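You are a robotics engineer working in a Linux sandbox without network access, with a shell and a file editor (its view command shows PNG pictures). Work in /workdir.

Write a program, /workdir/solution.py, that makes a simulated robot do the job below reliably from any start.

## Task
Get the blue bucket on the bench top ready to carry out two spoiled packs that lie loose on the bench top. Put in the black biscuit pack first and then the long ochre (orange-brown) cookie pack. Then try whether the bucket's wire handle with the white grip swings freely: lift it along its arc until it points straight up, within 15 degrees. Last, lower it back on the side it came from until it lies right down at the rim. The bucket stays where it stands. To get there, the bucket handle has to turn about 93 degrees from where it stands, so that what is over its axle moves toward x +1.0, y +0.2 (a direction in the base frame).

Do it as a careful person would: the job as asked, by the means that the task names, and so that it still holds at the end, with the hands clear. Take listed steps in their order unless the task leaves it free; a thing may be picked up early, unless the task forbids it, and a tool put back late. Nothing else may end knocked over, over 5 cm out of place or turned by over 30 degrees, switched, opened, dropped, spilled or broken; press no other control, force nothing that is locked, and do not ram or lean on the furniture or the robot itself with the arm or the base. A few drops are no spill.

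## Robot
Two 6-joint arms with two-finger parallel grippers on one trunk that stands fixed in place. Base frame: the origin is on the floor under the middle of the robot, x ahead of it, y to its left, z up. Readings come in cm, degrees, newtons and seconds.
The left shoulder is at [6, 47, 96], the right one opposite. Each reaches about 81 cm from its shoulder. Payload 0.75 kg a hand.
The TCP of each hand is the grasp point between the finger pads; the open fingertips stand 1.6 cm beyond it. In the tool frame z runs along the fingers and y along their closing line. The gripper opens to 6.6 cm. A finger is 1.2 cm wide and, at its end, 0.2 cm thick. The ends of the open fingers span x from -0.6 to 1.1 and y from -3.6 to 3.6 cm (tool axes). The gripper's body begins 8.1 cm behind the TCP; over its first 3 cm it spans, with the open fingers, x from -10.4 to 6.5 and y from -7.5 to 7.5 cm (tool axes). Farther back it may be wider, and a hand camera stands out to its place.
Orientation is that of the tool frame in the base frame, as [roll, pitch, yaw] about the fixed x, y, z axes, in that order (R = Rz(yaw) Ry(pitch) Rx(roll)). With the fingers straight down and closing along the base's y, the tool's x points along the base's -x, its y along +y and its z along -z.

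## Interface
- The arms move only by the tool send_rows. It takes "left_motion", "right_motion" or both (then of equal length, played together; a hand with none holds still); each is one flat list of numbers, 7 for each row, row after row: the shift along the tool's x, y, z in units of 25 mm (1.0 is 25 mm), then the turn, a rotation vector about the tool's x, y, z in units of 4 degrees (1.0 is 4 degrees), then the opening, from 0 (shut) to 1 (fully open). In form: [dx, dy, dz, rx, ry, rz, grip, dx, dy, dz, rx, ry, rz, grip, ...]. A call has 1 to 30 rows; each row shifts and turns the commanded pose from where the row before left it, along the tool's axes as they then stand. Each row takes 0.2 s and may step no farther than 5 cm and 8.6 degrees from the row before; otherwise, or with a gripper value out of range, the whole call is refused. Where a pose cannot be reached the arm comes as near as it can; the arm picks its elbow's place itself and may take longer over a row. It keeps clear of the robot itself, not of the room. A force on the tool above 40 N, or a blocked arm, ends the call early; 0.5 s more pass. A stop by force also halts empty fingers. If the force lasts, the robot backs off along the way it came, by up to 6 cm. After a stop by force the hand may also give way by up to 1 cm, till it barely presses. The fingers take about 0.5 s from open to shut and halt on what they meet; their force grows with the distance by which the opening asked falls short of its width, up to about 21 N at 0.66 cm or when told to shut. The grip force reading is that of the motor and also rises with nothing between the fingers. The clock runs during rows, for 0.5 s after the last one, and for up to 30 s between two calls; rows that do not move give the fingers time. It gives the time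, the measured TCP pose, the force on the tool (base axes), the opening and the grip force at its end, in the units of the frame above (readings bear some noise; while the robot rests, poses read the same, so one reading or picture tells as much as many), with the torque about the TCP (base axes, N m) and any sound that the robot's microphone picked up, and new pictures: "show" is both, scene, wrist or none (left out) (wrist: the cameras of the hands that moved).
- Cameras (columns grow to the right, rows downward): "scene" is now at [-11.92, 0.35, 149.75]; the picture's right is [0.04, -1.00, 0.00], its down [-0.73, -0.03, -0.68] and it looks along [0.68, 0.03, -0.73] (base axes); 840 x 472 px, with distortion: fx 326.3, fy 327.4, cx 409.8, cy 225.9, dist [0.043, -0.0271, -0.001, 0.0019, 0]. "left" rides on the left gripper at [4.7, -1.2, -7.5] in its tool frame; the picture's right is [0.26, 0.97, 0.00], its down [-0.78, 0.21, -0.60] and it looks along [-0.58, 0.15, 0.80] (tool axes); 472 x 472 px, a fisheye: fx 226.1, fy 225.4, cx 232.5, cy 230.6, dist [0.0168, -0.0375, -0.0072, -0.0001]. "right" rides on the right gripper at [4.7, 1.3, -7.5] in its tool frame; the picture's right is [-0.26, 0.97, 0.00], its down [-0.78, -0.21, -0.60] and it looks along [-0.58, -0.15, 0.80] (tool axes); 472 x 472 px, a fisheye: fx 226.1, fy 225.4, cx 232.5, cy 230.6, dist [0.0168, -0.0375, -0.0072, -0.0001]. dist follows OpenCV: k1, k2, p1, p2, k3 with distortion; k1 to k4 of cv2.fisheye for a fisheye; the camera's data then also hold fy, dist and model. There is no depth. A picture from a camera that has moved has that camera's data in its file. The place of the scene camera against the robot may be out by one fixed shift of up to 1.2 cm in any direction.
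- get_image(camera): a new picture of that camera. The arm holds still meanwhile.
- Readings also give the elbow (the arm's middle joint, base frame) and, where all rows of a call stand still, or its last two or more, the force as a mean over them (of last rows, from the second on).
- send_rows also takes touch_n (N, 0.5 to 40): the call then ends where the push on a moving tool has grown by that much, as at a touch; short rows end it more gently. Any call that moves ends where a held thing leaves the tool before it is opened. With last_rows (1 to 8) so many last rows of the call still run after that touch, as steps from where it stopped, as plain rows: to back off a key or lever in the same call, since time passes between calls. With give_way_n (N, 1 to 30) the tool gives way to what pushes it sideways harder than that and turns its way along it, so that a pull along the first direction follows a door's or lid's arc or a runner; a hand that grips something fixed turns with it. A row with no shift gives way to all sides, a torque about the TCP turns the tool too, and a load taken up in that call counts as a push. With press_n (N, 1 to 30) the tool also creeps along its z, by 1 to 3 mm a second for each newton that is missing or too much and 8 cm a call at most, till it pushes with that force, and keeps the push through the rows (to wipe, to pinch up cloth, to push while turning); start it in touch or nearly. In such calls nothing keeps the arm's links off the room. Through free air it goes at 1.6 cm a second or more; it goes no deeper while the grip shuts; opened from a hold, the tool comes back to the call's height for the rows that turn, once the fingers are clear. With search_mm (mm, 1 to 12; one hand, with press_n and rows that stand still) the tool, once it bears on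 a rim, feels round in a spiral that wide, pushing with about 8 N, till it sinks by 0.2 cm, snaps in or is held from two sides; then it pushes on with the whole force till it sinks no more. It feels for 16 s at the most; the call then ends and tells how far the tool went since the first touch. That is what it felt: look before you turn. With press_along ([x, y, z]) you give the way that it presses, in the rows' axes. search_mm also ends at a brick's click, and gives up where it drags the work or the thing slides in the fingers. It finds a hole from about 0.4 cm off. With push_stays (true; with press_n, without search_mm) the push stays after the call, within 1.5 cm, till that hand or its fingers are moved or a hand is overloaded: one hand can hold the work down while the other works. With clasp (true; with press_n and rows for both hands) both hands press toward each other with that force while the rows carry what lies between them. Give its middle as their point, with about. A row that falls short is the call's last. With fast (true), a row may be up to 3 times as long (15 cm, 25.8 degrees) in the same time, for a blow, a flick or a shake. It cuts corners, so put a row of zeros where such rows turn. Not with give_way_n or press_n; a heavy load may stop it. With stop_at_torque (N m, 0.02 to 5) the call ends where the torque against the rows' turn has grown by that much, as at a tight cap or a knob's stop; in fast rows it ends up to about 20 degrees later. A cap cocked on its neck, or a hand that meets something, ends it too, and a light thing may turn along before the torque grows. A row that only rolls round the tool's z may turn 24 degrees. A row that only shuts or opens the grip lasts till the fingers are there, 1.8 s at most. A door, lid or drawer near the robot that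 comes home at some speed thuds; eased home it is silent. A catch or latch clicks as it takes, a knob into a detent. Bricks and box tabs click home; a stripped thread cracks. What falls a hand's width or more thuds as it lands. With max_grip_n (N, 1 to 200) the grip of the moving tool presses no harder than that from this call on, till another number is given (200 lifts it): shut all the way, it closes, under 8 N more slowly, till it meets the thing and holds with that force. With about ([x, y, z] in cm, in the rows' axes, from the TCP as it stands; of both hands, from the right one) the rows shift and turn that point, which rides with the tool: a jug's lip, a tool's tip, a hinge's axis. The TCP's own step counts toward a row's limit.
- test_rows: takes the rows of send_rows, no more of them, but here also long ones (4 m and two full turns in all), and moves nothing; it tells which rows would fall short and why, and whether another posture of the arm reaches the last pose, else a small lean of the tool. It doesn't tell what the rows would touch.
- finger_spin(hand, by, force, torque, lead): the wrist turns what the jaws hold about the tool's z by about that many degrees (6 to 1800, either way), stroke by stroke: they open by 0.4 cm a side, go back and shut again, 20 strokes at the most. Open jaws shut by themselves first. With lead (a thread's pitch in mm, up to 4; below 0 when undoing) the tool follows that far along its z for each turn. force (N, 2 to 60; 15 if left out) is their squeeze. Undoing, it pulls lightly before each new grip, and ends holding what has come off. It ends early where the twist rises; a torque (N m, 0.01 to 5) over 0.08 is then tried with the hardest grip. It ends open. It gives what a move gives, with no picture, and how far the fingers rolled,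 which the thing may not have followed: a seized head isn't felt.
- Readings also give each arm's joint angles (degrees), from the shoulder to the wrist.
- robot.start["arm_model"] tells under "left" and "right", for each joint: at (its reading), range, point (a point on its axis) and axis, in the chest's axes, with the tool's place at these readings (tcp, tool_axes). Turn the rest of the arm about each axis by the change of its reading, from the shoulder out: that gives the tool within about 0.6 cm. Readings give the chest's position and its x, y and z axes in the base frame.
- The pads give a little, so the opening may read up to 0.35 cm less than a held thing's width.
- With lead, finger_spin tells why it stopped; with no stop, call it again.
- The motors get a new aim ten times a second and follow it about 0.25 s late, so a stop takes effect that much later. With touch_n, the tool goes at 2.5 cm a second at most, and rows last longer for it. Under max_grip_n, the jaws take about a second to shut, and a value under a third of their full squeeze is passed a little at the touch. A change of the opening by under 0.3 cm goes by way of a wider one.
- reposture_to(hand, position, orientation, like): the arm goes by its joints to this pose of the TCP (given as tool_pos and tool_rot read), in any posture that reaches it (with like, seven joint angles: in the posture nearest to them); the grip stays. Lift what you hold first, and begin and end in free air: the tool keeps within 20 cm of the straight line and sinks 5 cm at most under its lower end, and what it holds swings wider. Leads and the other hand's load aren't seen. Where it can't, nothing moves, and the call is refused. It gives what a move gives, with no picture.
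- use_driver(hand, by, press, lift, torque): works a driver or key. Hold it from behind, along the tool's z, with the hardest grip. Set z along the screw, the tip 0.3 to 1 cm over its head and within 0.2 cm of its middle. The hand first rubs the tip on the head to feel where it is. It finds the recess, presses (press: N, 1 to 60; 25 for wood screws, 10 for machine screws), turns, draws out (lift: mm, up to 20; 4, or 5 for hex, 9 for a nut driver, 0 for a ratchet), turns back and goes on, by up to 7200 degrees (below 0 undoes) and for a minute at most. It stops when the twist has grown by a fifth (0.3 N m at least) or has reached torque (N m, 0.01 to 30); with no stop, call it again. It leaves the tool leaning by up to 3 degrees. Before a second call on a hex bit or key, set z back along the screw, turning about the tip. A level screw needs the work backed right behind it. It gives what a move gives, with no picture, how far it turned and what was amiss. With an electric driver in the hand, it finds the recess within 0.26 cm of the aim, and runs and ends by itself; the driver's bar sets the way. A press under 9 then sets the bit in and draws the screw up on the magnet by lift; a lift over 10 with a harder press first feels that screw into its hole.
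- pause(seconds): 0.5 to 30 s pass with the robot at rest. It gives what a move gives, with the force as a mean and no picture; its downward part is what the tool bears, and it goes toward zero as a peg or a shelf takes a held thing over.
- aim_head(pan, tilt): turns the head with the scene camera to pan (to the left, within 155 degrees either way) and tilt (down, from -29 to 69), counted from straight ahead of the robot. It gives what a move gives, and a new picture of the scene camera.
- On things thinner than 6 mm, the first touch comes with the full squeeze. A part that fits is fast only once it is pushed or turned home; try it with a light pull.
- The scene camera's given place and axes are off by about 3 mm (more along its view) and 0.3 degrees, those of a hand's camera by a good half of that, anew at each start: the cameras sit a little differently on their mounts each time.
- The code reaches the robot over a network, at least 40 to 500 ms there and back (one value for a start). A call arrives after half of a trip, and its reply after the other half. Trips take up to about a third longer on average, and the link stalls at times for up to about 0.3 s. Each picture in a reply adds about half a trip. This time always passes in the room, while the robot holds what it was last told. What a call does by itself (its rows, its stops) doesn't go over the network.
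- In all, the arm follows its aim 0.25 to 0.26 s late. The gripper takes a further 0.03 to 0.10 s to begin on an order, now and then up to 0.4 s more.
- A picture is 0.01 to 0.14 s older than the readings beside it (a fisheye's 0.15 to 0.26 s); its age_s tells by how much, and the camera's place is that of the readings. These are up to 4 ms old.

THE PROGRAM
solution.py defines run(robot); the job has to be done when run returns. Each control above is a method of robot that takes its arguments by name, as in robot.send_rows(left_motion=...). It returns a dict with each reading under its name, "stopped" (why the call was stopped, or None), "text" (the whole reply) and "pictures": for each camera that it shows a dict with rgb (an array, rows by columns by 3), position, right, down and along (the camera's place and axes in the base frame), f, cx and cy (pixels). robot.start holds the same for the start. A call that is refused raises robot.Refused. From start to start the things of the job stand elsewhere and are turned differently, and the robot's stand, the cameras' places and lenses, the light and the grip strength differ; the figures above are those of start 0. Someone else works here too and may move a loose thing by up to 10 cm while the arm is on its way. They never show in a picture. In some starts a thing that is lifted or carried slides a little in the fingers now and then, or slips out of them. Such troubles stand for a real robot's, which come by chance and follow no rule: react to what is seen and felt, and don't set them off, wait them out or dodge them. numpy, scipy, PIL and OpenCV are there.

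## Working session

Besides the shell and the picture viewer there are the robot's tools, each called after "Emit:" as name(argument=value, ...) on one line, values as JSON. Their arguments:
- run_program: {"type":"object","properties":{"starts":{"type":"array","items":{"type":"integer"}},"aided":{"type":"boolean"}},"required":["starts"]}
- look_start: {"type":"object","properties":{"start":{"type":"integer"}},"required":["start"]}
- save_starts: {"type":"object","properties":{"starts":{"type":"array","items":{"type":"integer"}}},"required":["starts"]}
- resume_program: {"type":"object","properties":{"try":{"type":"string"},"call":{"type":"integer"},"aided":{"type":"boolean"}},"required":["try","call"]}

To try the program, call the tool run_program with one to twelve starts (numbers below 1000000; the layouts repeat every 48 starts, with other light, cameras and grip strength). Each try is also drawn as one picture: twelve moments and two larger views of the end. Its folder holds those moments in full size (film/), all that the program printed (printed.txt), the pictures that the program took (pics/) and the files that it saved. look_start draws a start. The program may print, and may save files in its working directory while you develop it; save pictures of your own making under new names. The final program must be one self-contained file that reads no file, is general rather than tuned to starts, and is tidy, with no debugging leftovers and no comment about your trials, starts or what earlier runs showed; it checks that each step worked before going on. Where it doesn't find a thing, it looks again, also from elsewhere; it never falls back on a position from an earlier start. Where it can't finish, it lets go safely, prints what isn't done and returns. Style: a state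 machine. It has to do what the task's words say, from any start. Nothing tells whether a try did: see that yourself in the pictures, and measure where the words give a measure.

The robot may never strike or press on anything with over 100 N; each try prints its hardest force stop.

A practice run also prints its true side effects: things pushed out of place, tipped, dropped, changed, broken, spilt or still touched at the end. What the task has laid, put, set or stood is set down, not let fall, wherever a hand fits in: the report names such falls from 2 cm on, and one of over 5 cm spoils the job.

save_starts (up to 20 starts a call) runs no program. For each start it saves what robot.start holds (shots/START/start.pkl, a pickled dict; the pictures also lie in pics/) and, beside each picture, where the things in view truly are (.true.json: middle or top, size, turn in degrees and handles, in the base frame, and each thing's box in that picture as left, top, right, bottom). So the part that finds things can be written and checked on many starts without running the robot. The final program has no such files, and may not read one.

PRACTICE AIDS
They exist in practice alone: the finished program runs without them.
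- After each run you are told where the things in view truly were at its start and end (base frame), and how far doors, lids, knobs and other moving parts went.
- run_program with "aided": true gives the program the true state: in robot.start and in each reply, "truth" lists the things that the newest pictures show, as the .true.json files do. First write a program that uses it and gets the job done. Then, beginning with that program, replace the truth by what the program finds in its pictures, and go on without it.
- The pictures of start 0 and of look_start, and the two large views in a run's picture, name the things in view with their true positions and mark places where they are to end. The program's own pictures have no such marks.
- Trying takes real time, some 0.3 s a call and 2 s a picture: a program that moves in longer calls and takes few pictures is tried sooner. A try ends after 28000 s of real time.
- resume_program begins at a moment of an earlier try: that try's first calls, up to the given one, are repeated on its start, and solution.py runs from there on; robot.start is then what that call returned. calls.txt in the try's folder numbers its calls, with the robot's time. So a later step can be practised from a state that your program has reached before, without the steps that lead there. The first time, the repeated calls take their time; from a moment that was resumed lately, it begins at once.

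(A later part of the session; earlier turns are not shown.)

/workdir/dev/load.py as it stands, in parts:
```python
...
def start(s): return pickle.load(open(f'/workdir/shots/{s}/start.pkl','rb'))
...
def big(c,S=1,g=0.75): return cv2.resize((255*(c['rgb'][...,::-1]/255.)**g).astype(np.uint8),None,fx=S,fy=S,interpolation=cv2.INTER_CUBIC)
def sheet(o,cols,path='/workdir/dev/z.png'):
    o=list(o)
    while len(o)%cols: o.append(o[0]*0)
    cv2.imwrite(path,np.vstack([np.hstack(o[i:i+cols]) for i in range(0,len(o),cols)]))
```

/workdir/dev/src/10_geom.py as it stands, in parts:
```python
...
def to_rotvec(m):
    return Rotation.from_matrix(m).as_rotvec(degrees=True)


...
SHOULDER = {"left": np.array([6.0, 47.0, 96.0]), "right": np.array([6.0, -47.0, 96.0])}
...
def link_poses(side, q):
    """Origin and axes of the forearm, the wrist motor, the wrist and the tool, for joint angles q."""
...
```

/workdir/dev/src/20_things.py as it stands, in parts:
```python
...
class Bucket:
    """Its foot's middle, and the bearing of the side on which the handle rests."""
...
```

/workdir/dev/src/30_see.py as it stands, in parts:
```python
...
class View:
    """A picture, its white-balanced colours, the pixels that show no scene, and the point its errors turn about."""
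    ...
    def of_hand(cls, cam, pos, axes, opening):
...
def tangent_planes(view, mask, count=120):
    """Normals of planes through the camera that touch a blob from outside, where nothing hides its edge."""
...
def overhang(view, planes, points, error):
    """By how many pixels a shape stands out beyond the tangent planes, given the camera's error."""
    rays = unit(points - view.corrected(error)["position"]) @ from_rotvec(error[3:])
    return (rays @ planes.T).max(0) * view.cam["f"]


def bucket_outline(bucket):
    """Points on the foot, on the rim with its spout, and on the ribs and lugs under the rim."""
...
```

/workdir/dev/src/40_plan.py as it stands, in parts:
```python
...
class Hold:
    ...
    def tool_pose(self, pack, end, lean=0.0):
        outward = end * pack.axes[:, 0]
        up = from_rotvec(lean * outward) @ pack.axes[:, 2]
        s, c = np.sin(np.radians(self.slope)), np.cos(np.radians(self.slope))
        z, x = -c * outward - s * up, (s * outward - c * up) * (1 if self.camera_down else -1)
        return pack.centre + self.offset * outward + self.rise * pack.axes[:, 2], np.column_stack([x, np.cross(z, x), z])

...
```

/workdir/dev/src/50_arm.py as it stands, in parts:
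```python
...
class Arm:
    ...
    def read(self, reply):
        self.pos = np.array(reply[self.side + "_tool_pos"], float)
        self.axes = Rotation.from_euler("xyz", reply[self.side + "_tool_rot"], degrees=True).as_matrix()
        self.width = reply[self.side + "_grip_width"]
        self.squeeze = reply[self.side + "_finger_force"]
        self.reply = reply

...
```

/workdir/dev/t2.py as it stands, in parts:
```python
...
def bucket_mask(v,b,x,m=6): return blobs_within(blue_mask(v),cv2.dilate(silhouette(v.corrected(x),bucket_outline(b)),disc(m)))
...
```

```bash
cd /workdir; cat dev/src/30_see.py dev/src/40_plan.py dev/src/50_arm.py
```

```text
# ---------------------------------------------------------------- seeing

HAND_CAMERA = {"left": (np.array([4.7, -1.2, -7.5]), 1), "right": (np.array([4.7, 1.3, -7.5]), -1)}


@dataclass(frozen=True, eq=False)
class View:
    """A picture, its white-balanced colours, the pixels that show no scene, and the point its errors turn about."""
    cam: dict
    colour: np.ndarray
    hidden: np.ndarray
    pivot: np.ndarray
    slack: tuple

    @classmethod
    def of(cls, cam, hidden, pivot, slack):
        rgb = cv2.GaussianBlur(cam["rgb"].astype(np.float32), (0, 0), 0.8)
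        level = rgb.mean(-1)
        pale = (np.ptp(rgb, axis=-1) < 0.3 * level) & (level > 70) & (rgb.max(-1) < 245) & ~hidden
        white = np.median(rgb[pale] / level[pale][:, None], 0) if pale.sum() > 3000 else 1.0
        return cls(cam, rgb / np.float32(white), hidden, pivot, slack)

    @classmethod
    def of_scene(cls, cam):
        hidden = np.ones(cam["rgb"].shape[:2], bool)
        hidden[2:-2, 2:-2] = False
        return cls.of(cam, hidden, cam["position"], (0.1, 0.1))

    @classmethod
    def of_hand(cls, cam, pos, axes, opening):
        rows, columns = np.indices(cam["rgb"].shape[:2])
        hidden = (np.hypot(rows - cam["cy"], columns - cam["cx"]) > 222).astype(np.uint8)
        finger = finger_points(opening)[:len(FINGER_SHAPE)]
        edges = between(finger[:, None], finger[None], 7).reshape(-1, 3)
        for part in (edges, edges * [1, -1, 1]):
            for depth in np.arange(-6.0, 1.0):
                piece = part[(part[:, 2] >= depth - 0.1) & (part[:, 2] <= depth + 1.7)]
                cv2.fillConvexPoly(hidden, cv2.convexHull(project(cam, pos + piece @ axes.T).astype(np.int32)), 1)
        hidden[sight_lines(cam, np.dstack([columns, rows])) @ axes[:, 2] < 0.08] = 1
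        return cls.of(cam, cv2.dilate(hidden, disc(5)) > 0, pos, (0.7, 3.0))

    def corrected(self, error):
        """The camera after a shift and a turn about the pivot."""
        rotation = from_rotvec(error[3:])
        turned = {key: rotation @ self.cam[key] for key in ("right", "down", "along")}
        return dict(self.cam, position=self.pivot + error[:3] + rotation @ (self.cam["position"] - self.pivot), **turned)


def disc(radius):
    return cv2.getStructuringElement(cv2.MORPH_ELLIPSE, (2 * radius + 1, 2 * radius + 1))


def sample(image, pixels):
    coordinates = [pixels[..., 1], pixels[..., 0]]
    if image.ndim == 2:
        return map_coordinates(image, coordinates, order=1, mode="nearest")
    return np.stack([map_coordinates(image[..., k], coordinates, order=1, mode="nearest") for k in range(3)], -1)


def blueness(colour):
    return (colour[..., 2] - colour[..., 0]) / (colour[..., 2] + colour[..., 0] + 25)


def tangent_planes(view, mask, count=120):
    """Normals of planes through the camera that touch a blob from outside, where nothing hides its edge."""
    contours = cv2.findContours(mask.astype(np.uint8), cv2.RETR_EXTERNAL, cv2.CHAIN_APPROX_NONE)[0]
    pixels = np.vstack([c[:, 0] for c in contours]).astype(float)
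    outward = np.vstack([np.roll(c[:, 0], -3, 0) - np.roll(c[:, 0], 3, 0) for c in contours])[:, ::-1] * [-1, 1]
    outward = outward / (np.linalg.norm(outward, axis=1, keepdims=True) + 1e-9)
    across = sample(view.colour, pixels[:, None] + outward[:, None] * np.arange(-3, 3.1, 0.5)[:, None])
    inner, outer = across[:, :1], across[:, -1:]
    share = ((across - outer) * (inner - outer)).sum(-1) / (((inner - outer) ** 2).sum(-1) + 1e-3)
    edge = pixels + outward * np.clip(0.5 * np.clip(share, 0, 1).sum(1) - 3.25, -2, 2)[:, None]
    masked = sample(view.hidden.astype(np.float32), pixels + 2.5 * outward) > 0
    rays = sight_lines(view.cam, edge)
    middle = unit(rays.mean(0))
    first = unit(np.cross(middle, view.cam["right"]))
    ways = heading(np.arange(count) * 360 / count)[:, :2] @ np.array([first, np.cross(middle, first)])
    spread = (rays / np.maximum(rays @ middle, 0.1)[:, None]) @ ways.T
    return unit(ways - spread.max(0)[:, None] * middle)[~masked[spread.argmax(0)]]


def overhang(view, planes, points, error):
    """By how many pixels a shape stands out beyond the tangent planes, given the camera's error."""
    rays = unit(points - view.corrected(error)["position"]) @ from_rotvec(error[3:])
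    return (rays @ planes.T).max(0) * view.cam["f"]


def bucket_outline(bucket):
    """Points on the foot, on the rim with its spout, and on the ribs and lugs under the rim."""
    around = np.arange(0, 360, 3.0)
    out = heading(bucket.yaw + around)
    rim = (RIM_RADIUS - 0.43 + 0.93 * np.exp(-((around - 180) / 15.5) ** 2))[:, None] * out + (RIM_Z - BENCH_Z) * UP
    bead = [(0.45, -1.05), (0.45, -0.5), (0.39, -0.25), (0.22, -0.06), (0.0, 0.0), (-0.25, -0.08)]
    ribs = 13.4 * heading(bucket.yaw + np.array([45, 135, -45, -135])) + 20.8 * UP
    lugs = 14.0 * heading(bucket.yaw + np.array([84, 96, -84, -96])) + 22.7 * UP
    rings = [FOOT_RADIUS * out + 0.2 * UP] + [rim + r * out + z * UP for r, z in bead]
    return bucket.foot + np.vstack(rings + [ribs, lugs])


def silhouette(cam, points):
    """The pixels whose sight lines meet the convex hull of the points, about."""
    local = (points - cam["position"]) @ np.array([cam["right"], cam["down"], cam["along"]]).T
    flat = (local[:, :2] / np.maximum(local[:, 2:], 0.2 * np.linalg.norm(local, axis=1, keepdims=True))).astype(np.float32)
    hull = unit(np.column_stack([cv2.convexHull(flat)[:, 0], np.ones(len(cv2.convexHull(flat)))]))
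    rim = between(hull, np.roll(hull, -1, 0), 12).reshape(-1, 3) @ np.array([cam["right"], cam["down"], cam["along"]])
    mask = np.zeros(cam["rgb"].shape[:2], np.uint8)
    return cv2.fillPoly(mask, [np.round(project(cam, cam["position"] + 50 * rim)).astype(np.int32)], 1)


def blobs_within(mask, region, least=25):
    """The blobs of a mask that lie mostly in a region."""
    count, labels = cv2.connectedComponents(mask.astype(np.uint8))
    size, within = (np.bincount(labels.ravel(), w, count) for w in (None, (region > 0).ravel()))
    return (mask > 0) & ((size >= least) & (within > 0.6 * size))[labels]


def blue_mask(view):
    colour = view.colour
    blue = (blueness(colour) > 0.11) & (colour[..., 2] > 1.1 * colour[..., 1]) & ~view.hidden
    return cv2.morphologyEx(blue.astype(np.uint8), cv2.MORPH_OPEN, disc(1))


# ---------------------------------------------------------------- planning

APPROACH = 9.0


def search(cost, guess, spread, rounds=20, count=96):
    """The cheapest vector that a cloud of trials finds as it drifts and shrinks, and its cost."""
    rng = np.random.default_rng(0)
    best = mean = np.asarray(guess, float)
    cov = np.diag(np.broadcast_to(spread, mean.shape) ** 2.0)
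    for _ in range(rounds):
        trials = rng.multivariate_normal(mean, cov, count, method="eigh")
        trials[0] = best
        costs = np.nan_to_num(cost(trials), nan=1e6)
        elite = trials[np.argsort(costs)[:count // 6]]
        cov = 0.4 * cov + 0.6 * (elite - mean).T @ (elite - mean) / len(elite)
        best, mean = elite[0], elite.mean(0)
    return best, costs.min()


def short_of(value, wanted):
    return np.maximum(wanted - value, 0)


def tightness(gap):
    """A cost that sets in gently at a gap of 2.5 cm and steeply at 1 cm."""
    return 0.6 * short_of(gap, 2.5) + 5 * short_of(gap, 1.0)


def hand_points(side, q, opening, held=None):
    """Points on the fingers and on what they hold."""
    shape = finger_points(opening)
    return carried(shape if held is None else np.vstack([shape, held.outline()]), *tool_pose(side, q))


def self_gap(side, q):
    """How far the palm keeps from the arm's own forearm and shoulder."""
    forearm, _, _, tool = link_poses(side, q)
    palm = carried(PALM_SHAPE, *tool)
    along_arm = (palm - forearm[0][..., None, :]) @ forearm[1]
    to_forearm = np.hypot(np.hypot(along_arm[..., 0], along_arm[..., 1]), short_of(FOREARM, along_arm[..., 2])) - 4.0
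    to_shoulder = np.linalg.norm((palm - SHOULDER[side])[..., :2], axis=-1) - 12.0
    return np.minimum(to_forearm, to_shoulder).min(-1)


def free_gap(world, side, q, opening=FULL_OPENING, held=None):
    """The least gap round the arm in the open. Only the fingers and their load may come down to the bench."""
    arm, hand = arm_points(side, q), hand_points(side, q, opening, held)
    gaps = (world.clearance(np.concatenate([arm, hand], -2)).min(-1), self_gap(side, q) + 2.0,
            arm[..., 2].min(-1) - BENCH_Z, joint_slack(q) * 5 + 4.0)
    return np.min(gaps, 0)


def bucket_gap(world, side, q, held=None):
    """The least gap round the arm as it reaches into the bucket. What it holds may brush the wall."""
    arm, bucket = arm_points(side, q), world.bucket
    links, palm = arm[..., :-len(PALM_SHAPE), :], arm[..., -len(PALM_SHAPE):, :]
    fingers = hand_points(side, q, FULL_OPENING)
    over_rim = bucket.inside(links) + 3 * short_of(RIM_RADIUS + 1.5, bucket.polar(links)[0])
    gaps = [over_rim.min(-1), bucket.inside(palm).min(-1),
            bucket.inside(fingers).min(-1), fingers[..., 2].min(-1) - FLOOR_Z + 1.5,
            world.around(arm[..., ::3, :]).min(-1), self_gap(side, q) + 2.0, joint_slack(q) * 5 + 4.0]
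    if held is not None:
        load = carried(held.outline(), *tool_pose(side, q))
        gaps.append((bucket.inside(load) + np.interp(load[..., 2], (FLOOR_Z + 8, RIM_Z - 4), (1.5, -0.8))).min(-1))
    return np.min(gaps, 0)


def between(a, b, count):
    """Postures from a to b."""
    share = np.linspace(0, 1, count)[:, None]
    return a[..., None, :] * (1 - share) + b[..., None, :] * share


def straight(side, q, shift, count=6):
    """Postures that shift the tool along a straight line."""
    pos, axes = tool_pose(side, q)
    return joints_for(side, between(pos, pos + shift, count), axes[..., None, :, :])


def plan_transit(world, side, start, goal, opening=FULL_OPENING, held=None):
    """Postures that lead through the open from one posture to another, or None."""
    def gaps(path):
        low = hand_points(side, path, opening, held)[..., 2].min(-1) - BENCH_Z
        return np.minimum(free_gap(world, side, path, opening, held), low)

    def through(via, count):
        return np.concatenate([between(start + 0 * via, via, count), between(via, goal + 0 * via, count)], -2)

    def cost(via):
        length = np.linalg.norm(via - start, axis=-1) + np.linalg.norm(via - goal, axis=-1)
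        lack = short_of(gaps(through(via, 9)), 4.0)
        return 3 * lack.max(-1) + lack.mean(-1) + 0.01 * length

    needed = min(gaps(np.array([start, goal])).min() - 0.4, 3.0)
    if gaps(between(start, goal, 40)).min() >= needed:
        return np.array([start, goal])
    middle = (start + goal) / 2
    drawn_in = np.concatenate([middle[:1], [-25.0, 75.0], middle[3:]])
    best = None
    for guess in (middle, drawn_in):
        via, _ = search(cost, guess, (15, 15, 15, 25, 20, 25), rounds=7, count=42)
        gap = gaps(through(via, 30)).min()
        if best is None or gap > best[0]:
            best = gap, np.array([start, via, goal])
        if gap >= needed:
            break
    return best[1] if best[0] >= min(needed, 1.5) else None


@dataclass(frozen=True)
class Hold:
    """A way to take a pack across its thickness: how far from its middle, and how steeply to its length."""
    offset: float
    slope: float
    rise: float = 0.0
    camera_down: bool = True

    def tool_pose(self, pack, end, lean=0.0):
        outward = end * pack.axes[:, 0]
        up = from_rotvec(lean * outward) @ pack.axes[:, 2]
        s, c = np.sin(np.radians(self.slope)), np.cos(np.radians(self.slope))
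        z, x = -c * outward - s * up, (s * outward - c * up) * (1 if self.camera_down else -1)
        return pack.centre + self.offset * outward + self.rise * pack.axes[:, 2], np.column_stack([x, np.cross(z, x), z])

    def held(self, kind):
        pack = Pack.on_edge(kind, 0, 0, 0)
        return pack.seen_from(*self.tool_pose(pack, 1))


def deepest_posture(world, side, held, floor):
    """The posture that brings a held pack lowest in the bucket, and the height of the pack's middle then."""
    def cost(q):
        pos, axes = tool_pose(side, q)
        sunk = short_of(carried(held.outline(), pos, axes)[..., 2].min(-1), floor)
        return (pos + axes @ held.centre)[..., 2] + 5 * sunk + tightness(bucket_gap(world, side, q, held))

    toward = unit((world.bucket.foot - SHOULDER[side]) * [1, 1, 0])
    reach = min(np.linalg.norm((world.bucket.foot - SHOULDER[side])[:2]) - 6, 54)
    axes = turn(2, bearing(toward)) @ turn(1, 160.0)
    guess = joints_for(side, SHOULDER[side] + reach * toward + 24 * UP + HAND_LENGTH * axes[:, 2], axes)
    found = [search(cost, np.append(guess[:5], twist), (2, 4, 6, 8, 8, 25), rounds=30) for twist in (0, -110, 110)]
    return min(found, key=lambda f: f[1])


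def way_out(world, side, q, held):
    """Postures that draw the hand and its load out of the bucket."""
    def lowest(p):
        return hand_points(side, p, FULL_OPENING, held)[..., 2].min(-1)

    path = [q]
    while lowest(path[-1]) < RIM_Z + 4:
        last, level = path[-1], lowest(path[-1]) + 2.0
        q, _ = search(lambda p: 3 * short_of(lowest(p), level) + tightness(bucket_gap(world, side, p, held))
                      + 0.01 * (((p - last) * (2, 1, 1, 1, 1, 0.6)) ** 2).sum(-1),
                      last, (1, 3, 4, 3, 4, 4), rounds=10, count=60)
        if len(path) > 30:
            return None
        path.append(q)


def grasp_paths(world, side, pos, axes):
    """Postures that come in to tool poses along the fingers, and that lift from there; and their least gap."""
    axes = axes[..., None, :, :]
    approach = joints_for(side, between(pos - APPROACH * axes[..., 0, :, 2], pos, 5), axes)
    lift = joints_for(side, between(pos, pos + 5 * UP, 3), axes)
    both = np.concatenate([approach, lift], -2)
    good = followable(both)
    gap = np.full(good.shape, -9.0)
    if good.any():
        gap[good] = free_gap(world, side, both[good]).min(-1)
    return approach, lift, gap


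# ---------------------------------------------------------------- moving the arms

class Trouble(Exception):
    """A step did not work."""


class Arm:
    """Sends series of postures as rows and keeps track of the commanded pose."""

    def __init__(self, robot, side):
        self.robot, self.side = robot, side
        self.read(robot.start)
        self.aim_pos, self.aim_axes = self.pos, self.axes
        self.opening = FULL_OPENING if self.width > FULL_OPENING - 0.3 else self.width

    def read(self, reply):
        self.pos = np.array(reply[self.side + "_tool_pos"], float)
        self.axes = Rotation.from_euler("xyz", reply[self.side + "_tool_rot"], degrees=True).as_matrix()
        self.width = reply[self.side + "_grip_width"]
        self.squeeze = reply[self.side + "_finger_force"]
        self.reply = reply

    def posture_of(self, pos, axes):
        wrist = pos - HAND_LENGTH * axes[:, 2] - SHOULDER[self.side]
        return joints_for(self.side, pos - unit(wrist) * short_of(60.5, np.linalg.norm(wrist)), axes)

    @property
    def posture(self):
        return self.posture_of(self.pos, self.axes)

    @property
    def aim(self):
        return self.posture_of(self.aim_pos, self.aim_axes)

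    def send(self, rows, **options):
        try:
            reply = self.robot.send_rows(**{self.side + "_motion": np.ravel(rows).tolist()}, **options)
        except self.robot.Refused as refusal:
            raise Trouble(f"the {self.side} arm's rows were refused: {refusal}") from None
        self.read(reply)
        if reply["stopped"]:
            self.aim_pos, self.aim_axes = self.pos, self.axes
            raise Trouble(reply["stopped"])

    def follow(self, path, step=3.5, **options):
        """Go through the postures, by at most step cm and twice as many degrees a row."""
        corners = np.vstack([self.aim, path])
        dense = np.vstack([between(a, b, int(np.abs(b - a).max()) + 2)[1:] for a, b in zip(corners, corners[1:])])
        pos, axes = tool_pose(self.side, np.vstack([corners[:1], dense]))
        effort = np.max([np.linalg.norm(np.diff(pos, axis=0), axis=1),
                         np.linalg.norm(to_rotvec(inverse(axes[:-1]) @ axes[1:]), axis=1) / 2,
                         np.abs(np.diff(np.vstack([corners[:1], dense]), axis=0)).max(1) / 2.5], 0)
        way = np.concatenate([[0], np.cumsum(effort + 1e-6)])
        ease = np.ones(int(way[-1] / step) + 2)
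        ease[[0, -1]] = 0.5
        marks = np.cumsum(ease) / ease.sum() * way[-1]
        stops = np.column_stack([np.interp(marks, way, joint) for joint in np.vstack([corners[:1], dense]).T])
        for batch in np.array_split(stops, (len(stops) + 29) // 30):
            rows = []
            for pos, axes in zip(*tool_pose(self.side, batch)):
                rows.append([*(pos - self.aim_pos) @ self.aim_axes / 2.5, *to_rotvec(self.aim_axes.T @ axes) / 4,
                             self.opening / FULL_OPENING])
                self.aim_pos, self.aim_axes = pos, axes
            self.send(rows, **options)
        if np.linalg.norm(self.pos - self.aim_pos) > 4.5:
            self.aim_pos, self.aim_axes = self.pos, self.axes
            raise Trouble(f"the {self.side} arm did not get where it was sent")

    def settle(self, q, within=0.3):
        """Lead the command past the posture until the soft joints have come to it."""
        for _ in range(3):
            if np.linalg.norm(tool_pose(self.side, q)[0] - self.pos) < within:
                break
            lead = np.clip(self.aim + 0.8 * (q - self.posture), q - 3.5, q + 3.5)
            self.follow([np.clip(lead, JOINT_LOW - 1.5, JOINT_HIGH + 1.5)])

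    def set_opening(self, opening, rows=2, **options):
        steps = np.linspace(min(self.opening, FULL_OPENING), opening, rows + 1)[1:]
        self.opening = opening
        self.send([[0] * 6 + [s / FULL_OPENING] for s in steps], **options)

    def look(self):
        """A picture of the hand's camera."""
        return self.robot.get_image(camera=self.side)["pictures"][self.side]
```

```bash
cd /workdir; for f in dev/load.py dev/tw.py dev/t2.py dev/t3.py dev/aid.py dev/e5.py dev/e7.py dev/build.sh dev/mont.py; do echo "#### $f"; cat $f; done
```

```text
#### dev/load.py
import sys,glob,json,pickle,os,re
exec(''.join(open(f).read() for f in sorted(glob.glob('/workdir/dev/src/*.py'))))
np.set_printoptions(precision=2,suppress=True,linewidth=170)
def loadpic(path):
    c=json.load(open(path+'.json')); c={k:(np.array(v) if isinstance(v,list) else v) for k,v in c.items()}
    c['rgb']=cv2.imread(path+'.png')[...,::-1].copy(); return c
def start(s): return pickle.load(open(f'/workdir/shots/{s}/start.pkl','rb'))
def true(s):
    T={}
    for c in ('scene','left','right'):
        for t in json.load(open(f'/workdir/shots/{s}/pics/000_{c}.true.json'))['things']:
            if t['name'] not in T or abs(T[t['name']]['centre'][2]-88)>abs(t['centre'][2]-88): T[t['name']]=t
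    return T
def draw(im,c,P,col,S=1,closed=False,dots=False):
    u=((project(c,P)+.5)*S-.5)
    if dots:
        for p in u: cv2.circle(im,tuple(np.round(p).astype(int)),1,col,-1)
    else: cv2.polylines(im,[np.round(u*16).astype(np.int32)],closed,col,1,cv2.LINE_AA,4)
def big(c,S=1,g=0.75): return cv2.resize((255*(c['rgb'][...,::-1]/255.)**g).astype(np.uint8),None,fx=S,fy=S,interpolation=cv2.INTER_CUBIC)
def sheet(o,cols,path='/workdir/dev/z.png'):
    o=list(o)
    while len(o)%cols: o.append(o[0]*0)
    cv2.imwrite(path,np.vstack([np.hstack(o[i:i+cols]) for i in range(0,len(o),cols)]))
#### dev/tw.py
exec(open('/workdir/dev/load.py').read())
import time
def world(s):
    T=true(s); b=T['bucket']; f=[t for n,t in T.items() if 'carton' in n][0]['pivot']
    P=tuple(Pack.on_edge(k,*T[n]['centre'][:2],T[n]['yaw']) for k,n in ((BLACK,'chocolate biscuit pack'),(OCHRE,'cookie pack')))
    return World(Bucket(np.array([*b['centre'][:2],85.]),b['yaw']-90),np.array([f[0],f[1],85.]),P)
#### dev/t2.py
exec(open('/workdir/dev/tw.py').read())
def tool_of(c,side):
    p,m=HAND_CAMERA[side]; C=np.array([[.26*m,.97,0],[-.78,.21*m,-.6],[-.58,.15*m,.8]])
    U,_,Vt=np.linalg.svd(np.array([c['right'],c['down'],c['along']]).T@C); R=U@Vt
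    return c['position']-R@p,R
def hview(path,opening=6.6):
    c=loadpic(path); side=path.split('_')[-1]; return View.of_hand(c,*tool_of(c,side),opening)
def bucket_mask(v,b,x,m=6): return blobs_within(blue_mask(v),cv2.dilate(silhouette(v.corrected(x),bucket_outline(b)),disc(m)))
def fit_err(v,b):
    P=bucket_outline(b); x=np.zeros(6); w=1/np.repeat(v.slack,3)
    for sc,m in ((8,20),(2,6),(.7,0)):
        if m: pl=tangent_planes(v,bucket_mask(v,b,x,m))
        def res(x):
            r=overhang(v,pl,P,x)/sc; return np.r_[np.sign(r)*np.sqrt(np.log1p(r*r))*.5,x*w]
        x=least_squares(res,x,x_scale=1/w,max_nfev=20).x
    return x,overhang(v,pl,P,x)
def show(v,b,x,S=1.25):
    im=big(v.cam,S); m=cv2.resize(bucket_mask(v,b,x).astype(np.uint8),im.shape[1::-1],interpolation=0); h=cv2.resize(v.hidden.astype(np.uint8),im.shape[1::-1],interpolation=0)
    cv2.drawContours(im,cv2.findContours(m,1,1)[0],-1,(0,255,0),1); cv2.drawContours(im,cv2.findContours(h,1,1)[0],-1,(0,128,255),1)
    c=v.corrected(x); P=bucket_outline(b)[:840].reshape(-1,120,3)
    for k in (0,3): draw(im,c,P[k],(0,0,255),S,True)
    draw(im,c,b.wire(np.arange(-90,91,3.),np.array(-3.)),(255,0,255),S)
    return im
if __name__=='__main__' and len(sys.argv)>1 and sys.argv[1]=='go':
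    b=world(11).bucket; o=[]
    for k in range(1,11):
        v=hview(f'runs/008_start11/pics/{k:03d}_left'); t=time.time(); x,r=fit_err(v,b); print(k,x,len(r),np.median(abs(r)).round(2),(abs(r)<1).mean().round(2),round(time.time()-t,2))
        o.append(show(v,b,x))
    sheet([o[i] for i in (0,1,2,3,4,5,7,8,9)],3)
#### dev/t3.py
exec(open('/workdir/dev/t2.py').read())
out={}
for s in (11,20,5):
    log,foot,yaw=pickle.load(open(f'runs/013_start{s}/views.pkl','rb')); b=Bucket(foot,yaw); o=[]
    for k,L in enumerate(log):
        v=replace(View.of_hand(L['cam'],L['pos'],L['axes'],6.6),slack=(1.5,5)); x,r=fit_err(v,b); L['x']=x; L['n']=(abs(r)<1).sum()
        print(s,L['side'],L['q'].round(),'shift',x[:3],'rot',x[3:],'tool',x[:3]@L['axes'],x[3:]@L['axes'],len(r),(abs(r)<1).mean().round(2)); o.append(show(v,b,x,1))
    out[s]=(log,foot,yaw)
    if s==11: sheet(o[:8]+o[12:20],4)
pickle.dump(out,open('dev/tmp.pkl','wb'))
#### dev/aid.py


np.set_printoptions(precision=2, suppress=True, linewidth=190)
NAMES={BLACK:'chocolate biscuit pack',OCHRE:'cookie pack'}
def truth(d,name):
    c=[t for t in d.get('truth',[]) if name in t['name'] and (name!='bucket' or t['name']==name)]
    c=[t for t in c if t.get('centre',[0,0,0])[1]>-60 or 'carton' in name]
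    return c[0] if c else None
def true_world(d):
    b=truth(d,'bucket'); f=truth(d,'carton')['pivot']
    P=tuple(Pack.on_edge(k,*truth(d,n)['centre'][:2],truth(d,n)['yaw']) for k,n in NAMES.items())
    return World(Bucket(np.array([*b['centre'][:2],85.]),b['yaw']-90),np.array([f[0],f[1],85.]),P)
def say(tag,A,q=None):
    d=A.reply; e=A.pos-(A.aim_pos if q is None else tool_pose(A.side,q)[0])
    print(tag,A.side,'t',d['t'],'p',A.pos,'err',e,'f',d[A.side+'_wrist_force'],'w',A.width,A.squeeze,'q',A.posture.round(),d.get('sound',''))
def true_pack(robot,kind,side):
    for cam in (side,'scene'):
        t=truth(robot.get_image(camera=cam),NAMES[kind])
        if t: break
    if 'yaw' in t: return Pack.on_edge(kind,*t['centre'][:2],t['yaw'])
    c=np.array(t['corners']); print('   corners',t); d=np.linalg.svd((c-c.mean(0))[:,:2])[2][0]
    return Pack.on_edge(kind,*t['centre'][:2],bearing(d))
_send=Arm.send
def _soft(self,rows,**o):
    try: _send(self,rows,**o)
    except Trouble as e: print('   TROUBLE',e)
#### dev/e5.py
def run(robot):
    W=true_world(robot.start)
    for side,pack in zip(('right','left'),W.packs):
        A=Arm(robot,side); W=W.without(pack.kind); name=NAMES[pack.kind]
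        def tell(tag,held=None):
            e=robot.get_image(camera=side); d=robot.get_image(camera='scene'); t=truth(d,name) or truth(e,name); say(tag,A)
            if t: print('    ',t,'in tool',(np.array(t['centre'])-A.pos)@A.axes, 'planned',held.centre if held else '')
        for k in range(3):
            opts=[]
            for hold in (Hold(5,48,False),Hold(5,55,False),Hold(5,45),Hold(5,32)):
                for end in (1,-1):
                    ap,lift,gap=grasp_paths(W,side,*hold.tool_pose(pack,end)); print(hold,end,gap)
                    if gap>0.8: opts.append((hold,end,ap,lift))
            hold,end,ap,lift=opts[0]; held=hold.held(pack.kind)
            A.follow(plan_transit(replace(W,packs=W.packs+(pack,)),side,A.aim,ap[0])); A.settle(ap[0]); say('pre',A)
            old,pack=pack,true_pack(robot,pack.kind,side)
            if np.linalg.norm(old.centre-pack.centre)<0.5: break
        A.follow(ap,1.5); A.settle(ap[-1]); tell('at')
        A.set_opening(0,3); tell('shut',held)
        A.follow(lift,1.0); tell('lift',held)
        q,c=deepest_posture(W,side,held,FLOOR_Z+(0 if pack.kind is BLACK else 1)); out=way_out(W,side,q,held); print(q,c,held.moved_to(*tool_pose(side,q)))
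        A.follow(plan_transit(W,side,A.aim,out[-1],3,held),2.5); tell('over',held)
        A.follow(out[::-1][:len(out)//2],1.5); tell('half',held)
        A.follow(out[::-1][len(out)//2:],1.2); A.settle(q); tell('down',held)
        A.set_opening(FULL_OPENING,6); tell('open')
        A.follow(out,2); tell('out')
        A.follow(plan_transit(W,side,A.aim,HOME)); say('home',A)
#### dev/e7.py
import pickle
def run(robot):
    W=true_world(robot.start); rng=np.random.default_rng(1); log=[]
    for side in ('left','right'):
        A=Arm(robot,side); n=0
        while n<12:
            q=rng.uniform([-75,-20,25,-120,20,-165],[75,50,130,120,115,165],(20000,6)); pos,ax=tool_pose(side,q)
            p,m=HAND_CAMERA[side]; cam=pos+ax@p; look=ax@unit([-.75,.15*m,.62]); v=W.bucket.foot+16*UP-cam; d=np.linalg.norm(v,axis=1)
            ok=((look*v).sum(1)/d>0.97)&(d<40)&(d>24)&(pos[:,2]<(112 if n%2 else 126))&(np.abs(q-A.aim).max(1)<(150 if n else 200))&(pos[:,2]>92)
            q=q[ok]
            if not len(q): continue
            q=q[free_gap(W,side,q)>4]
            if not len(q): continue
            path=plan_transit(W,side,A.aim,q[0])
            if path is None: continue
            A.follow(path); robot.pause(seconds=0.5); d=robot.pause(seconds=0.5); A.read(d); c=A.look(); n+=1
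            log.append(dict(side=side,pos=A.pos,axes=A.axes,q=A.posture,cam=c,aim=q[0],prev=path[-2])); say(n,A)
        A.follow(plan_transit(W,side,A.aim,HOME))
    pickle.dump((log,W.bucket.foot,W.bucket.yaw),open('views.pkl','wb'))
#### dev/build.sh
#!/bin/bash
# build.sh [extra files...] -> solution.py
cd /workdir; cat dev/src/*.py "$@" > solution.py; python3 -m py_compile solution.py && wc -l solution.py
#### dev/mont.py
import cv2,numpy as np,sys,glob
# mont.py rundir cols scale name...
d=sys.argv[1]; cols=int(sys.argv[2]); sc=float(sys.argv[3]); o=[]
for n in sys.argv[4:]:
    im=cv2.imread(f'{d}/pics/{n}.png') if not n.endswith('.png') else cv2.imread(f'{d}/{n}')
    if im.shape[1]>700: im=im[:,184:656]
    im=(255*(im/255.)**0.75).astype(np.uint8)
    im=cv2.resize(im,None,fx=sc,fy=sc,interpolation=cv2.INTER_AREA if sc<1 else cv2.INTER_CUBIC); cv2.putText(im,n,(3,14),0,.5,(0,255,255),1); o.append(im)
while len(o)%cols: o.append(o[0]*0)
cv2.imwrite('dev/z.png',np.vstack([np.hstack(o[i:i+cols]) for i in range(0,len(o),cols)]))
```

```bash
cd /workdir; ls runs/013_start5 runs/013_start5/* | head -80; cat runs/013_start5/printed.txt | head -40; cat shots/5/pics/000_scene.true.json | head -c 3000
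```

```text
runs/013_start5/calls.txt
runs/013_start5/film.png
runs/013_start5/printed.txt
runs/013_start5/solution.py
runs/013_start5/views.pkl

runs/013_start5:
calls.txt
film
film.png
pics
printed.txt
solution.py
views.pkl

runs/013_start5/film:
00_0s.png
01_11s.png
02_26s.png
03_38s.png
04_52s.png
05_62s.png
06_80s.png
07_91s.png
08_102s.png
09_120s.png
10_136s.png
11_149s.png

runs/013_start5/pics:
000_left.json
000_left.png
000_right.json
000_right.png
000_scene.json
000_scene.png
005_left.json
005_left.png
010_left.json
010_left.png
015_left.json
015_left.png
020_left.json
020_left.png
025_left.json
025_left.png
029_left.json
029_left.png
034_left.json
034_left.png
039_left.json
039_left.png
044_left.json
044_left.png
049_left.json
049_left.png
054_left.json
054_left.png
059_left.json
059_left.png
066_right.json
066_right.png
071_right.json
071_right.png
076_right.json
076_right.png
081_right.json
081_right.png
086_right.json
086_right.png
090_right.json
090_right.png
095_right.json
095_right.png
100_right.json
100_right.png
105_right.json
105_right.png
109_right.json
109_right.png
1 left t 5.6 p [ 19.79  11.71 123.28] err [-0.04  0.12 -0.15] f [0.9, 1.0, 5.2] w 6.59 0.1 q [-48. -17.  91. -44.  72. -81.] 
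2 left t 12.0 p [ 28.24  27.3  106.82] err [ 0.08 -0.1   0.33] f [-0.1, -0.9, 4.1] w 6.59 0.0 q [-18. -17. 113. -36.  83.  49.] 
3 left t 22.3 p [ 47.82  19.71 120.81] err [-0.12 -0.01 -0.16] f [-5.5, 4.6, -4.2] w 6.59 0.0 q [-33.   2.  71.   1.  61. 154.] 
4 left t 28.2 p [ 43.56  29.11 105.73] err [ 0.22 -0.12 -0.81] f [13.2, -4.7, 4.0] w 6.59 0.0 q [-15.  -7. 105. -26.  56. 104.] 
5 left t 32.0 p [ 42.69  35.17 106.3 ] err [ 0.29 -0.02 -0.53] f [13.0, -1.6, 4.9] w 6.59 0.1 q [ -7. -16. 116. -30.  48. 115.] 
6 left t 36.1 p [ 42.18  31.76 101.16] err [0.09 0.1  0.37] f [1.8, 1.3, 6.6] w 6.59 0.1 q [-14. -15. 128. -39.  29. 114.] 
7 left t 40.7 p [ 42.41  29.84 104.85] err [ 0.17 -0.05 -0.31] f [7.3, -3.3, 1.9] w 6.59 0.0 q [ -9. -15. 128. -71.  37. 159.] 
8 left t 46.5 p [ 40.    30.5  100.62] err [-0.08 -0.03  0.04] f [-13.9, -1.2, -1.5] w 6.59 0.0 q [ -2.  12. 101. -50.  90.  96.] 
9 left t 53.9 p [ 43.93  19.72 118.32] err [ 0.37 -0.4  -1.55] f [1.1, -0.1, -6.5] w 6.59 0.0 q [-46.   4.  70.  25.  77.  93.] 
10 left t 58.5 p [ 42.53  30.01 106.01] err [ 0.25 -0.16 -0.68] f [11.4, -7.0, 4.0] w 6.59 0.1 q [-24. -18. 121.  -3.  30. 115.] 
11 left t 64.6 p [35.69 33.67 97.73] err [-0.1  -0.02 -0.04] f [-10.8, -2.7, -0.1] w 6.59 0.1 q [  5.   9. 116. -53.  91. 118.] 
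12 left t 71.1 p [ 32.33  27.88 106.35] err [ 0.03  0.08 -0.94] f [2.8, -2.1, -4.6] w 6.59 0.1 q [-35. -13. 104.  -1.  79.  59.] 
1 right t 81.4 p [ 30.75 -15.95 110.97] err [-0.1  -0.02  0.2 ] f [1.6, -0.3, 5.2] w 6.59 0.0 q [ 22.   1. 124. 101.  85.  -4.] 
2 right t 86.8 p [ 24.92 -15.2  110.44] err [ 0.26  0.12 -1.21] f [1.6, 0.3, -6.5] w 6.59 0.2 q [ 34.  -5. 102.  52.  85. -12.] 
3 right t 91.3 p [ 19.25  -8.05 100.47] err [ 0.17  0.12 -0.98] f [10.1, 10.5, -1.2] w 6.59 0.1 q [ 53.  -7. 128.  76.  41. -27.] 
4 right t 97.1 p [ 30.57 -24.03 100.84] err [-0.05 -0.   -0.96] f [1.9, 2.0, -7.3] w 6.59 0.1 q [ 27. -10. 116.  31.  68. -81.] 
5 right t 102.2 p [ 31.82 -17.66 106.37] err [ 0.01 -0.07 -1.33] f [0.5, 1.8, -7.0] w 6.59 0.0 q [ 63. -13. 113. -38.  54. -17.] 
6 right t 106.8 p [ 25.87 -20.79 107.36] err [ 0.    0.21 -1.06] f [0.9, 2.2, -7.8] w 6.59 0.0 q [ 63. -18. 109. -17.  71.   0.] 
7 right t 115.3 p [ 37.03  -6.42 122.25] err [-0.29  0.17 -0.37] f [-6.0, -6.4, -2.5] w 6.59 0.0 q [ 44.  -7. 105. 111.  25.  49.] 
8 right t 122.4 p [ 23.19  -8.9  111.2 ] err [-0.04 -0.05 -0.24] f [-8.8, -11.1, -8.4] w 6.59 0.1 q [52.  6. 77. 30. 91. 19.] 
9 right t 127.3 p [ 28.97 -17.55 113.81] err [ 0.24  0.4  -0.83] f [9.4, 10.1, 8.8] w 6.59 0.0 q [ 45.  -9.  88.  13.  82. -31.] 
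10 right t 131.5 p [ 29.83 -11.91 105.78] err [-0.06 -0.08  0.12] f [-0.4, 0.4, 5.5] w 6.59 0.1 q [ 44.  -3. 100.  30.  62. -39.] 
11 right t 138.1 p [ 33.4  -16.82 119.41] err [-0.03  0.66 -1.33] f [2.5, 0.8, -7.2] w 6.59 0.1 q [ 74.  -4.  93. -67.  83. -51.] 
12 right t 144.6 p [ 37.06 -23.41 102.6 ] err [ 0.02 -0.08  0.27] f [1.7, 0.8, 4.9] w 6.59 0.2 q [ 19.  -2. 107.  40.  69. -99.] 
{"time_s": 0.0, "things": [{"name": "chocolate biscuit pack", "centre": [36.3, -25.0, 88.7], "size": [16.0, 4.5, 7.5], "yaw": 140.0, "tilt": 0, "foot_top_z": [85.0, 92.5], "box": [531, 222, 587, 289]}, {"name": "bucket", "centre": [39.5, 6.1, 98.2], "size": [28.0, 27.6, 26.5], "yaw": -89.0, "tilt": 0, "foot_top_z": [85.0, 111.5], "box": [318, 94, 491, 283]}, {"name": "cookie pack", "centre": [45.5, 26.5, 88.3], "size": [17.4, 5.6, 6.7], "yaw": -7.0, "tilt": 0, "foot_top_z": [85.0, 91.7], "box": [290, 169, 337, 245]}, {"name": "bucket handle", "centre": [26.2, 5.9, 108.8], "handles": [[24.9, 5.9, 108.7]], "moves": "turns", "axis": [0.01, -1.0, 0.0], "pivot": [39.5, 6.1, 109.5], "now": 93.0, "shut_open": [93.0, -93.0], "box": [316, 146, 492, 225]}, {"name": "stock carton left flap", "centre": [58.8, -42.0, 108.6], "handles": [[54.4, -42.0, 112.0]], "moves": "turns", "axis": [0.0, -1.0, 0.0], "pivot": [63.7, -42.0, 104.8], "now": 52.3, "shut_open": [-90.0, 60.0], "box": [586, 97, 749, 114]}]}
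```

```bash
cd /workdir; cat > dev/t4.py <<'E'
exec(open('/workdir/dev/t2.py').read())
D=pickle.load(open('dev/tmp.pkl','rb'))
def gravity(side,q):
    # torque on each joint, from point masses (kg, cm)
    def pot(q):
        (el,fa),(wr,ro),(_,pi),(tp,to)=link_poses(side,q)
        return 0.8*(SHOULDER[side][2]+el[2])/2+0.6*(el+12*fa[:,2])[2]+0.35*(wr-4*fa[:,2])[2]+0.55*(tp-11*to[:,2])[2]+0.07*(tp-10*to[:,2]-8*to[:,0])[2]
    return np.array([-(pot(q+.01*e)-pot(q-.01*e))/np.radians(.02) for e in np.eye(6)])*.0981
def err_of(side,q,dq):
    p0,a0=tool_pose(side,q); p1,a1=tool_pose(side,q+dq); return np.r_[p1-p0,to_rotvec(a1@a0.T)]
data={}
for s,(log,foot,yaw) in D.items():
    b=Bucket(foot,yaw); P=bucket_outline(b)
    for side in ('left','right'):
        Ls=[L for L in log if L['side']==side]
        for L in Ls:
            L['v']=View.of_hand(L['cam'],L['pos'],L['axes'],6.6); L['pl']=tangent_planes(L['v'],bucket_mask(L['v'],b,L['x'],6)); L['g']=gravity(side,L['q']); L['P']=P; L['b']=b
        data[s,side]=Ls
def fit(Ls,model,n,prior,x0=None):
    x=np.zeros(n) if x0 is None else x0
    for sc in (10,3,1.2):
        def res(x):
            r=np.concatenate([overhang(L['v'],L['pl'],L['P'],err_of(L['side'],L['q'],model(x,L))) for L in Ls])/sc
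            return np.r_[np.sign(r)*np.sqrt(np.log1p(r*r))*.3,x/prior]
        x=least_squares(res,x,x_scale=prior,max_nfev=15).x
    rs=[overhang(L['v'],L['pl'],L['P'],err_of(L['side'],L['q'],model(x,L))) for L in Ls]
    return x,rs
if __name__=='__main__':
  for key,Ls in data.items():
    for name,model,n,prior in (('off',lambda x,L:x,6,np.full(6,3.)),
                               ('off+sag',lambda x,L:x[:6]+x[6:]*L['g'],12,np.r_[np.full(6,3.),.01,.5,.5,2,2,5]),
                               ('off+sag+dir',lambda x,L:x[:6]+x[6:12]*L['g']+x[12:]*np.sign(L['aim']-L['prev']),18,np.r_[np.full(6,3.),.01,.5,.5,2,2,5,np.full(6,1.)])):
        x,rs=fit(Ls,model,n,prior); print(key,name,x,'\n      med',np.array([np.median(abs(r)) for r in rs]))
E
time python3 dev/t4.py
```

```text
(11, 'left') off [ 1.98 -0.68  0.49 -4.73  0.75  2.91] 
      med [0.44 0.68 1.23 0.74 1.55 0.61 0.77 1.26 0.59 0.89 2.33 1.35]
(11, 'left') off+sag [ 1.96 -1.23 -1.01 -4.71  0.7   2.88 -0.    0.11  0.43 -0.56  0.3   1.31] 
      med [0.47 0.95 0.69 1.22 0.46 0.26 0.56 1.24 0.72 0.57 1.54 1.2 ]
(11, 'left') off+sag+dir [ 1.99 -1.53 -1.59 -4.73  0.78  2.96  0.    0.19  0.54 -0.64  0.03  2.69 -0.09  0.08  0.17 -0.   -0.01 -0.01] 
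      med [0.44 1.09 0.91 0.72 0.6  0.25 0.33 1.11 0.83 0.39 0.79 1.26]
(11, 'right') off [ 0.38  2.14 -2.37 -1.69  2.97  1.36] 
      med [0.93 5.23 0.75 1.45 0.96 1.01 0.73 0.76 3.57 2.05 1.72 0.8 ]
(11, 'right') off+sag [ 0.33  2.15 -1.09 -1.48  3.15  1.59 -0.    0.   -0.4   1.05  0.32  3.57] 
      med [1.   5.54 0.54 1.46 0.63 0.64 0.63 0.84 3.34 1.62 1.64 0.82]
(11, 'right') off+sag+dir [ 0.3   1.34 -0.55 -1.5   2.78  1.58  0.    0.16 -0.39  0.45 -0.22  3.08 -0.05 -0.1  -0.25 -0.08 -0.15 -0.11] 
      med [1.05 4.49 0.59 2.15 0.85 0.83 0.65 0.63 1.87 1.25 0.87 0.64]
(20, 'left') off [ 1.11 -1.07  0.47 -4.07 -0.69  0.66] 
      med [2.05 0.4  0.26 0.78 0.42 1.16 0.96 1.11 0.56 0.52 1.52 3.69]
(20, 'left') off+sag [ 1.27 -1.64 -0.61 -4.2  -0.29  0.6  -0.    0.12  0.24  1.05 -0.15  1.52] 
      med [1.43 0.4  0.54 0.62 0.67 0.78 0.21 0.95 0.72 0.41 0.73 2.96]
(20, 'left') off+sag+dir [ 1.22 -1.56 -0.68 -4.12 -0.28  0.55 -0.    0.09  0.27  0.97 -0.16  1.36  0.02  0.07  0.01 -0.06  0.   -0.16] 
      med [1.41 0.27 0.47 0.68 0.71 0.61 0.26 0.85 0.54 0.29 0.72 2.85]
(20, 'right') off [-0.4   0.47 -0.5   0.38  1.14 -2.04] 
      med [0.49 0.66 0.64 0.47 0.51 0.25 0.45 0.22 0.49 0.33 0.4  0.37]
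(20, 'right') off+sag [-0.38  0.65 -0.34  0.39  1.09 -2.04 -0.   -0.06 -0.03 -0.1   0.11 -2.46] 
      med [0.5  0.5  0.63 0.21 0.55 0.14 0.2  0.27 0.55 0.35 0.24 0.33]
(20, 'right') off+sag+dir [-0.38  0.64 -0.82  0.41  1.19 -2.03  0.   -0.04  0.07  0.01  0.17 -1.09 -0.02  0.02  0.03 -0.04  0.03 -0.12] 
      med [0.44 0.47 0.59 0.29 0.5  0.18 0.15 0.23 0.57 0.38 0.23 0.34]
(5, 'left') off [ 0.86  0.48 -0.78 -3.35  0.55 -1.34] 
      med [1.47 1.13 1.24 0.62 1.04 0.5  0.75 0.48 0.82 1.11 0.59 1.09]
(5, 'left') off+sag [ 0.78  0.6  -1.43 -3.21  0.55 -1.44 -0.   -0.03  0.17 -0.11  0.01  0.83] 
      med [1.37 1.06 1.24 0.65 0.82 0.64 0.64 0.4  0.92 1.03 0.56 0.91]
(5, 'left') off+sag+dir [ 0.8   0.66 -1.74 -3.28  0.67 -1.47 -0.   -0.01  0.2   0.2   0.01  1.43 -0.06 -0.03 -0.   -0.06 -0.04  0.08] 
      med [0.97 1.17 1.26 0.75 0.4  0.56 0.68 0.26 0.79 0.95 0.4  0.8 ]
(5, 'right') off [-2.26 -1.55  1.43  5.72  0.28  3.2 ] 
      med [0.72 1.3  1.83 0.45 0.73 1.18 0.5  1.97 0.25 0.56 1.14 1.17]
(5, 'right') off+sag [-2.27 -1.73  0.11  5.83  0.41  3.27  0.    0.05  0.32  0.98  0.44 -1.44] 
      med [0.59 1.15 2.66 0.45 0.66 1.06 0.47 1.93 0.2  0.3  0.55 0.84]
(5, 'right') off+sag+dir [-2.35 -1.84  0.66  5.94  0.26  3.25 -0.    0.05  0.24  0.87 -0.25 -2.19 -0.1  -0.03  0.08  0.03 -0.04 -0.02] 
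      med [0.4  0.44 2.46 0.61 0.64 0.52 0.57 2.26 0.31 0.2  0.56 0.83]
real	1m4.726s
user	1m29.777s
sys	0m3.516s
```

```bash
cd /workdir
python3 - <<'E'
exec(open('/workdir/dev/tw.py').read())
o=[big(start(s)['pictures']['scene'],1) for s in (1,7,14,22,27,33)]
sheet(o,2)
E
ls runs/012_start20/pics runs/010_start20/pics | grep png | tr '\n' ' '
```

```text
000_left.png 000_right.png 000_scene.png 003_right.png 005_right.png 006_scene.png 008_right.png 009_scene.png 011_right.png 012_scene.png 015_right.png 016_scene.png 018_right.png 019_scene.png 021_right.png 022_scene.png 024_right.png 025_scene.png 027_right.png 028_scene.png 033_left.png 035_left.png 036_scene.png 038_left.png 039_scene.png 041_left.png 042_scene.png 047_left.png 048_scene.png 050_left.png 051_scene.png 055_left.png 056_scene.png 058_left.png 059_scene.png 061_left.png 062_scene.png 000_left.png 000_right.png 000_scene.png 006_left.png 014_left.png 017_left.png 018_scene.png 024_left.png 025_scene.png 031_left.png 039_left.png 042_left.png 043_scene.png 049_left.png 050_scene.png 056_left.png 058_left.png 061_left.png 062_scene.png 070_left.png 071_scene.png 
```

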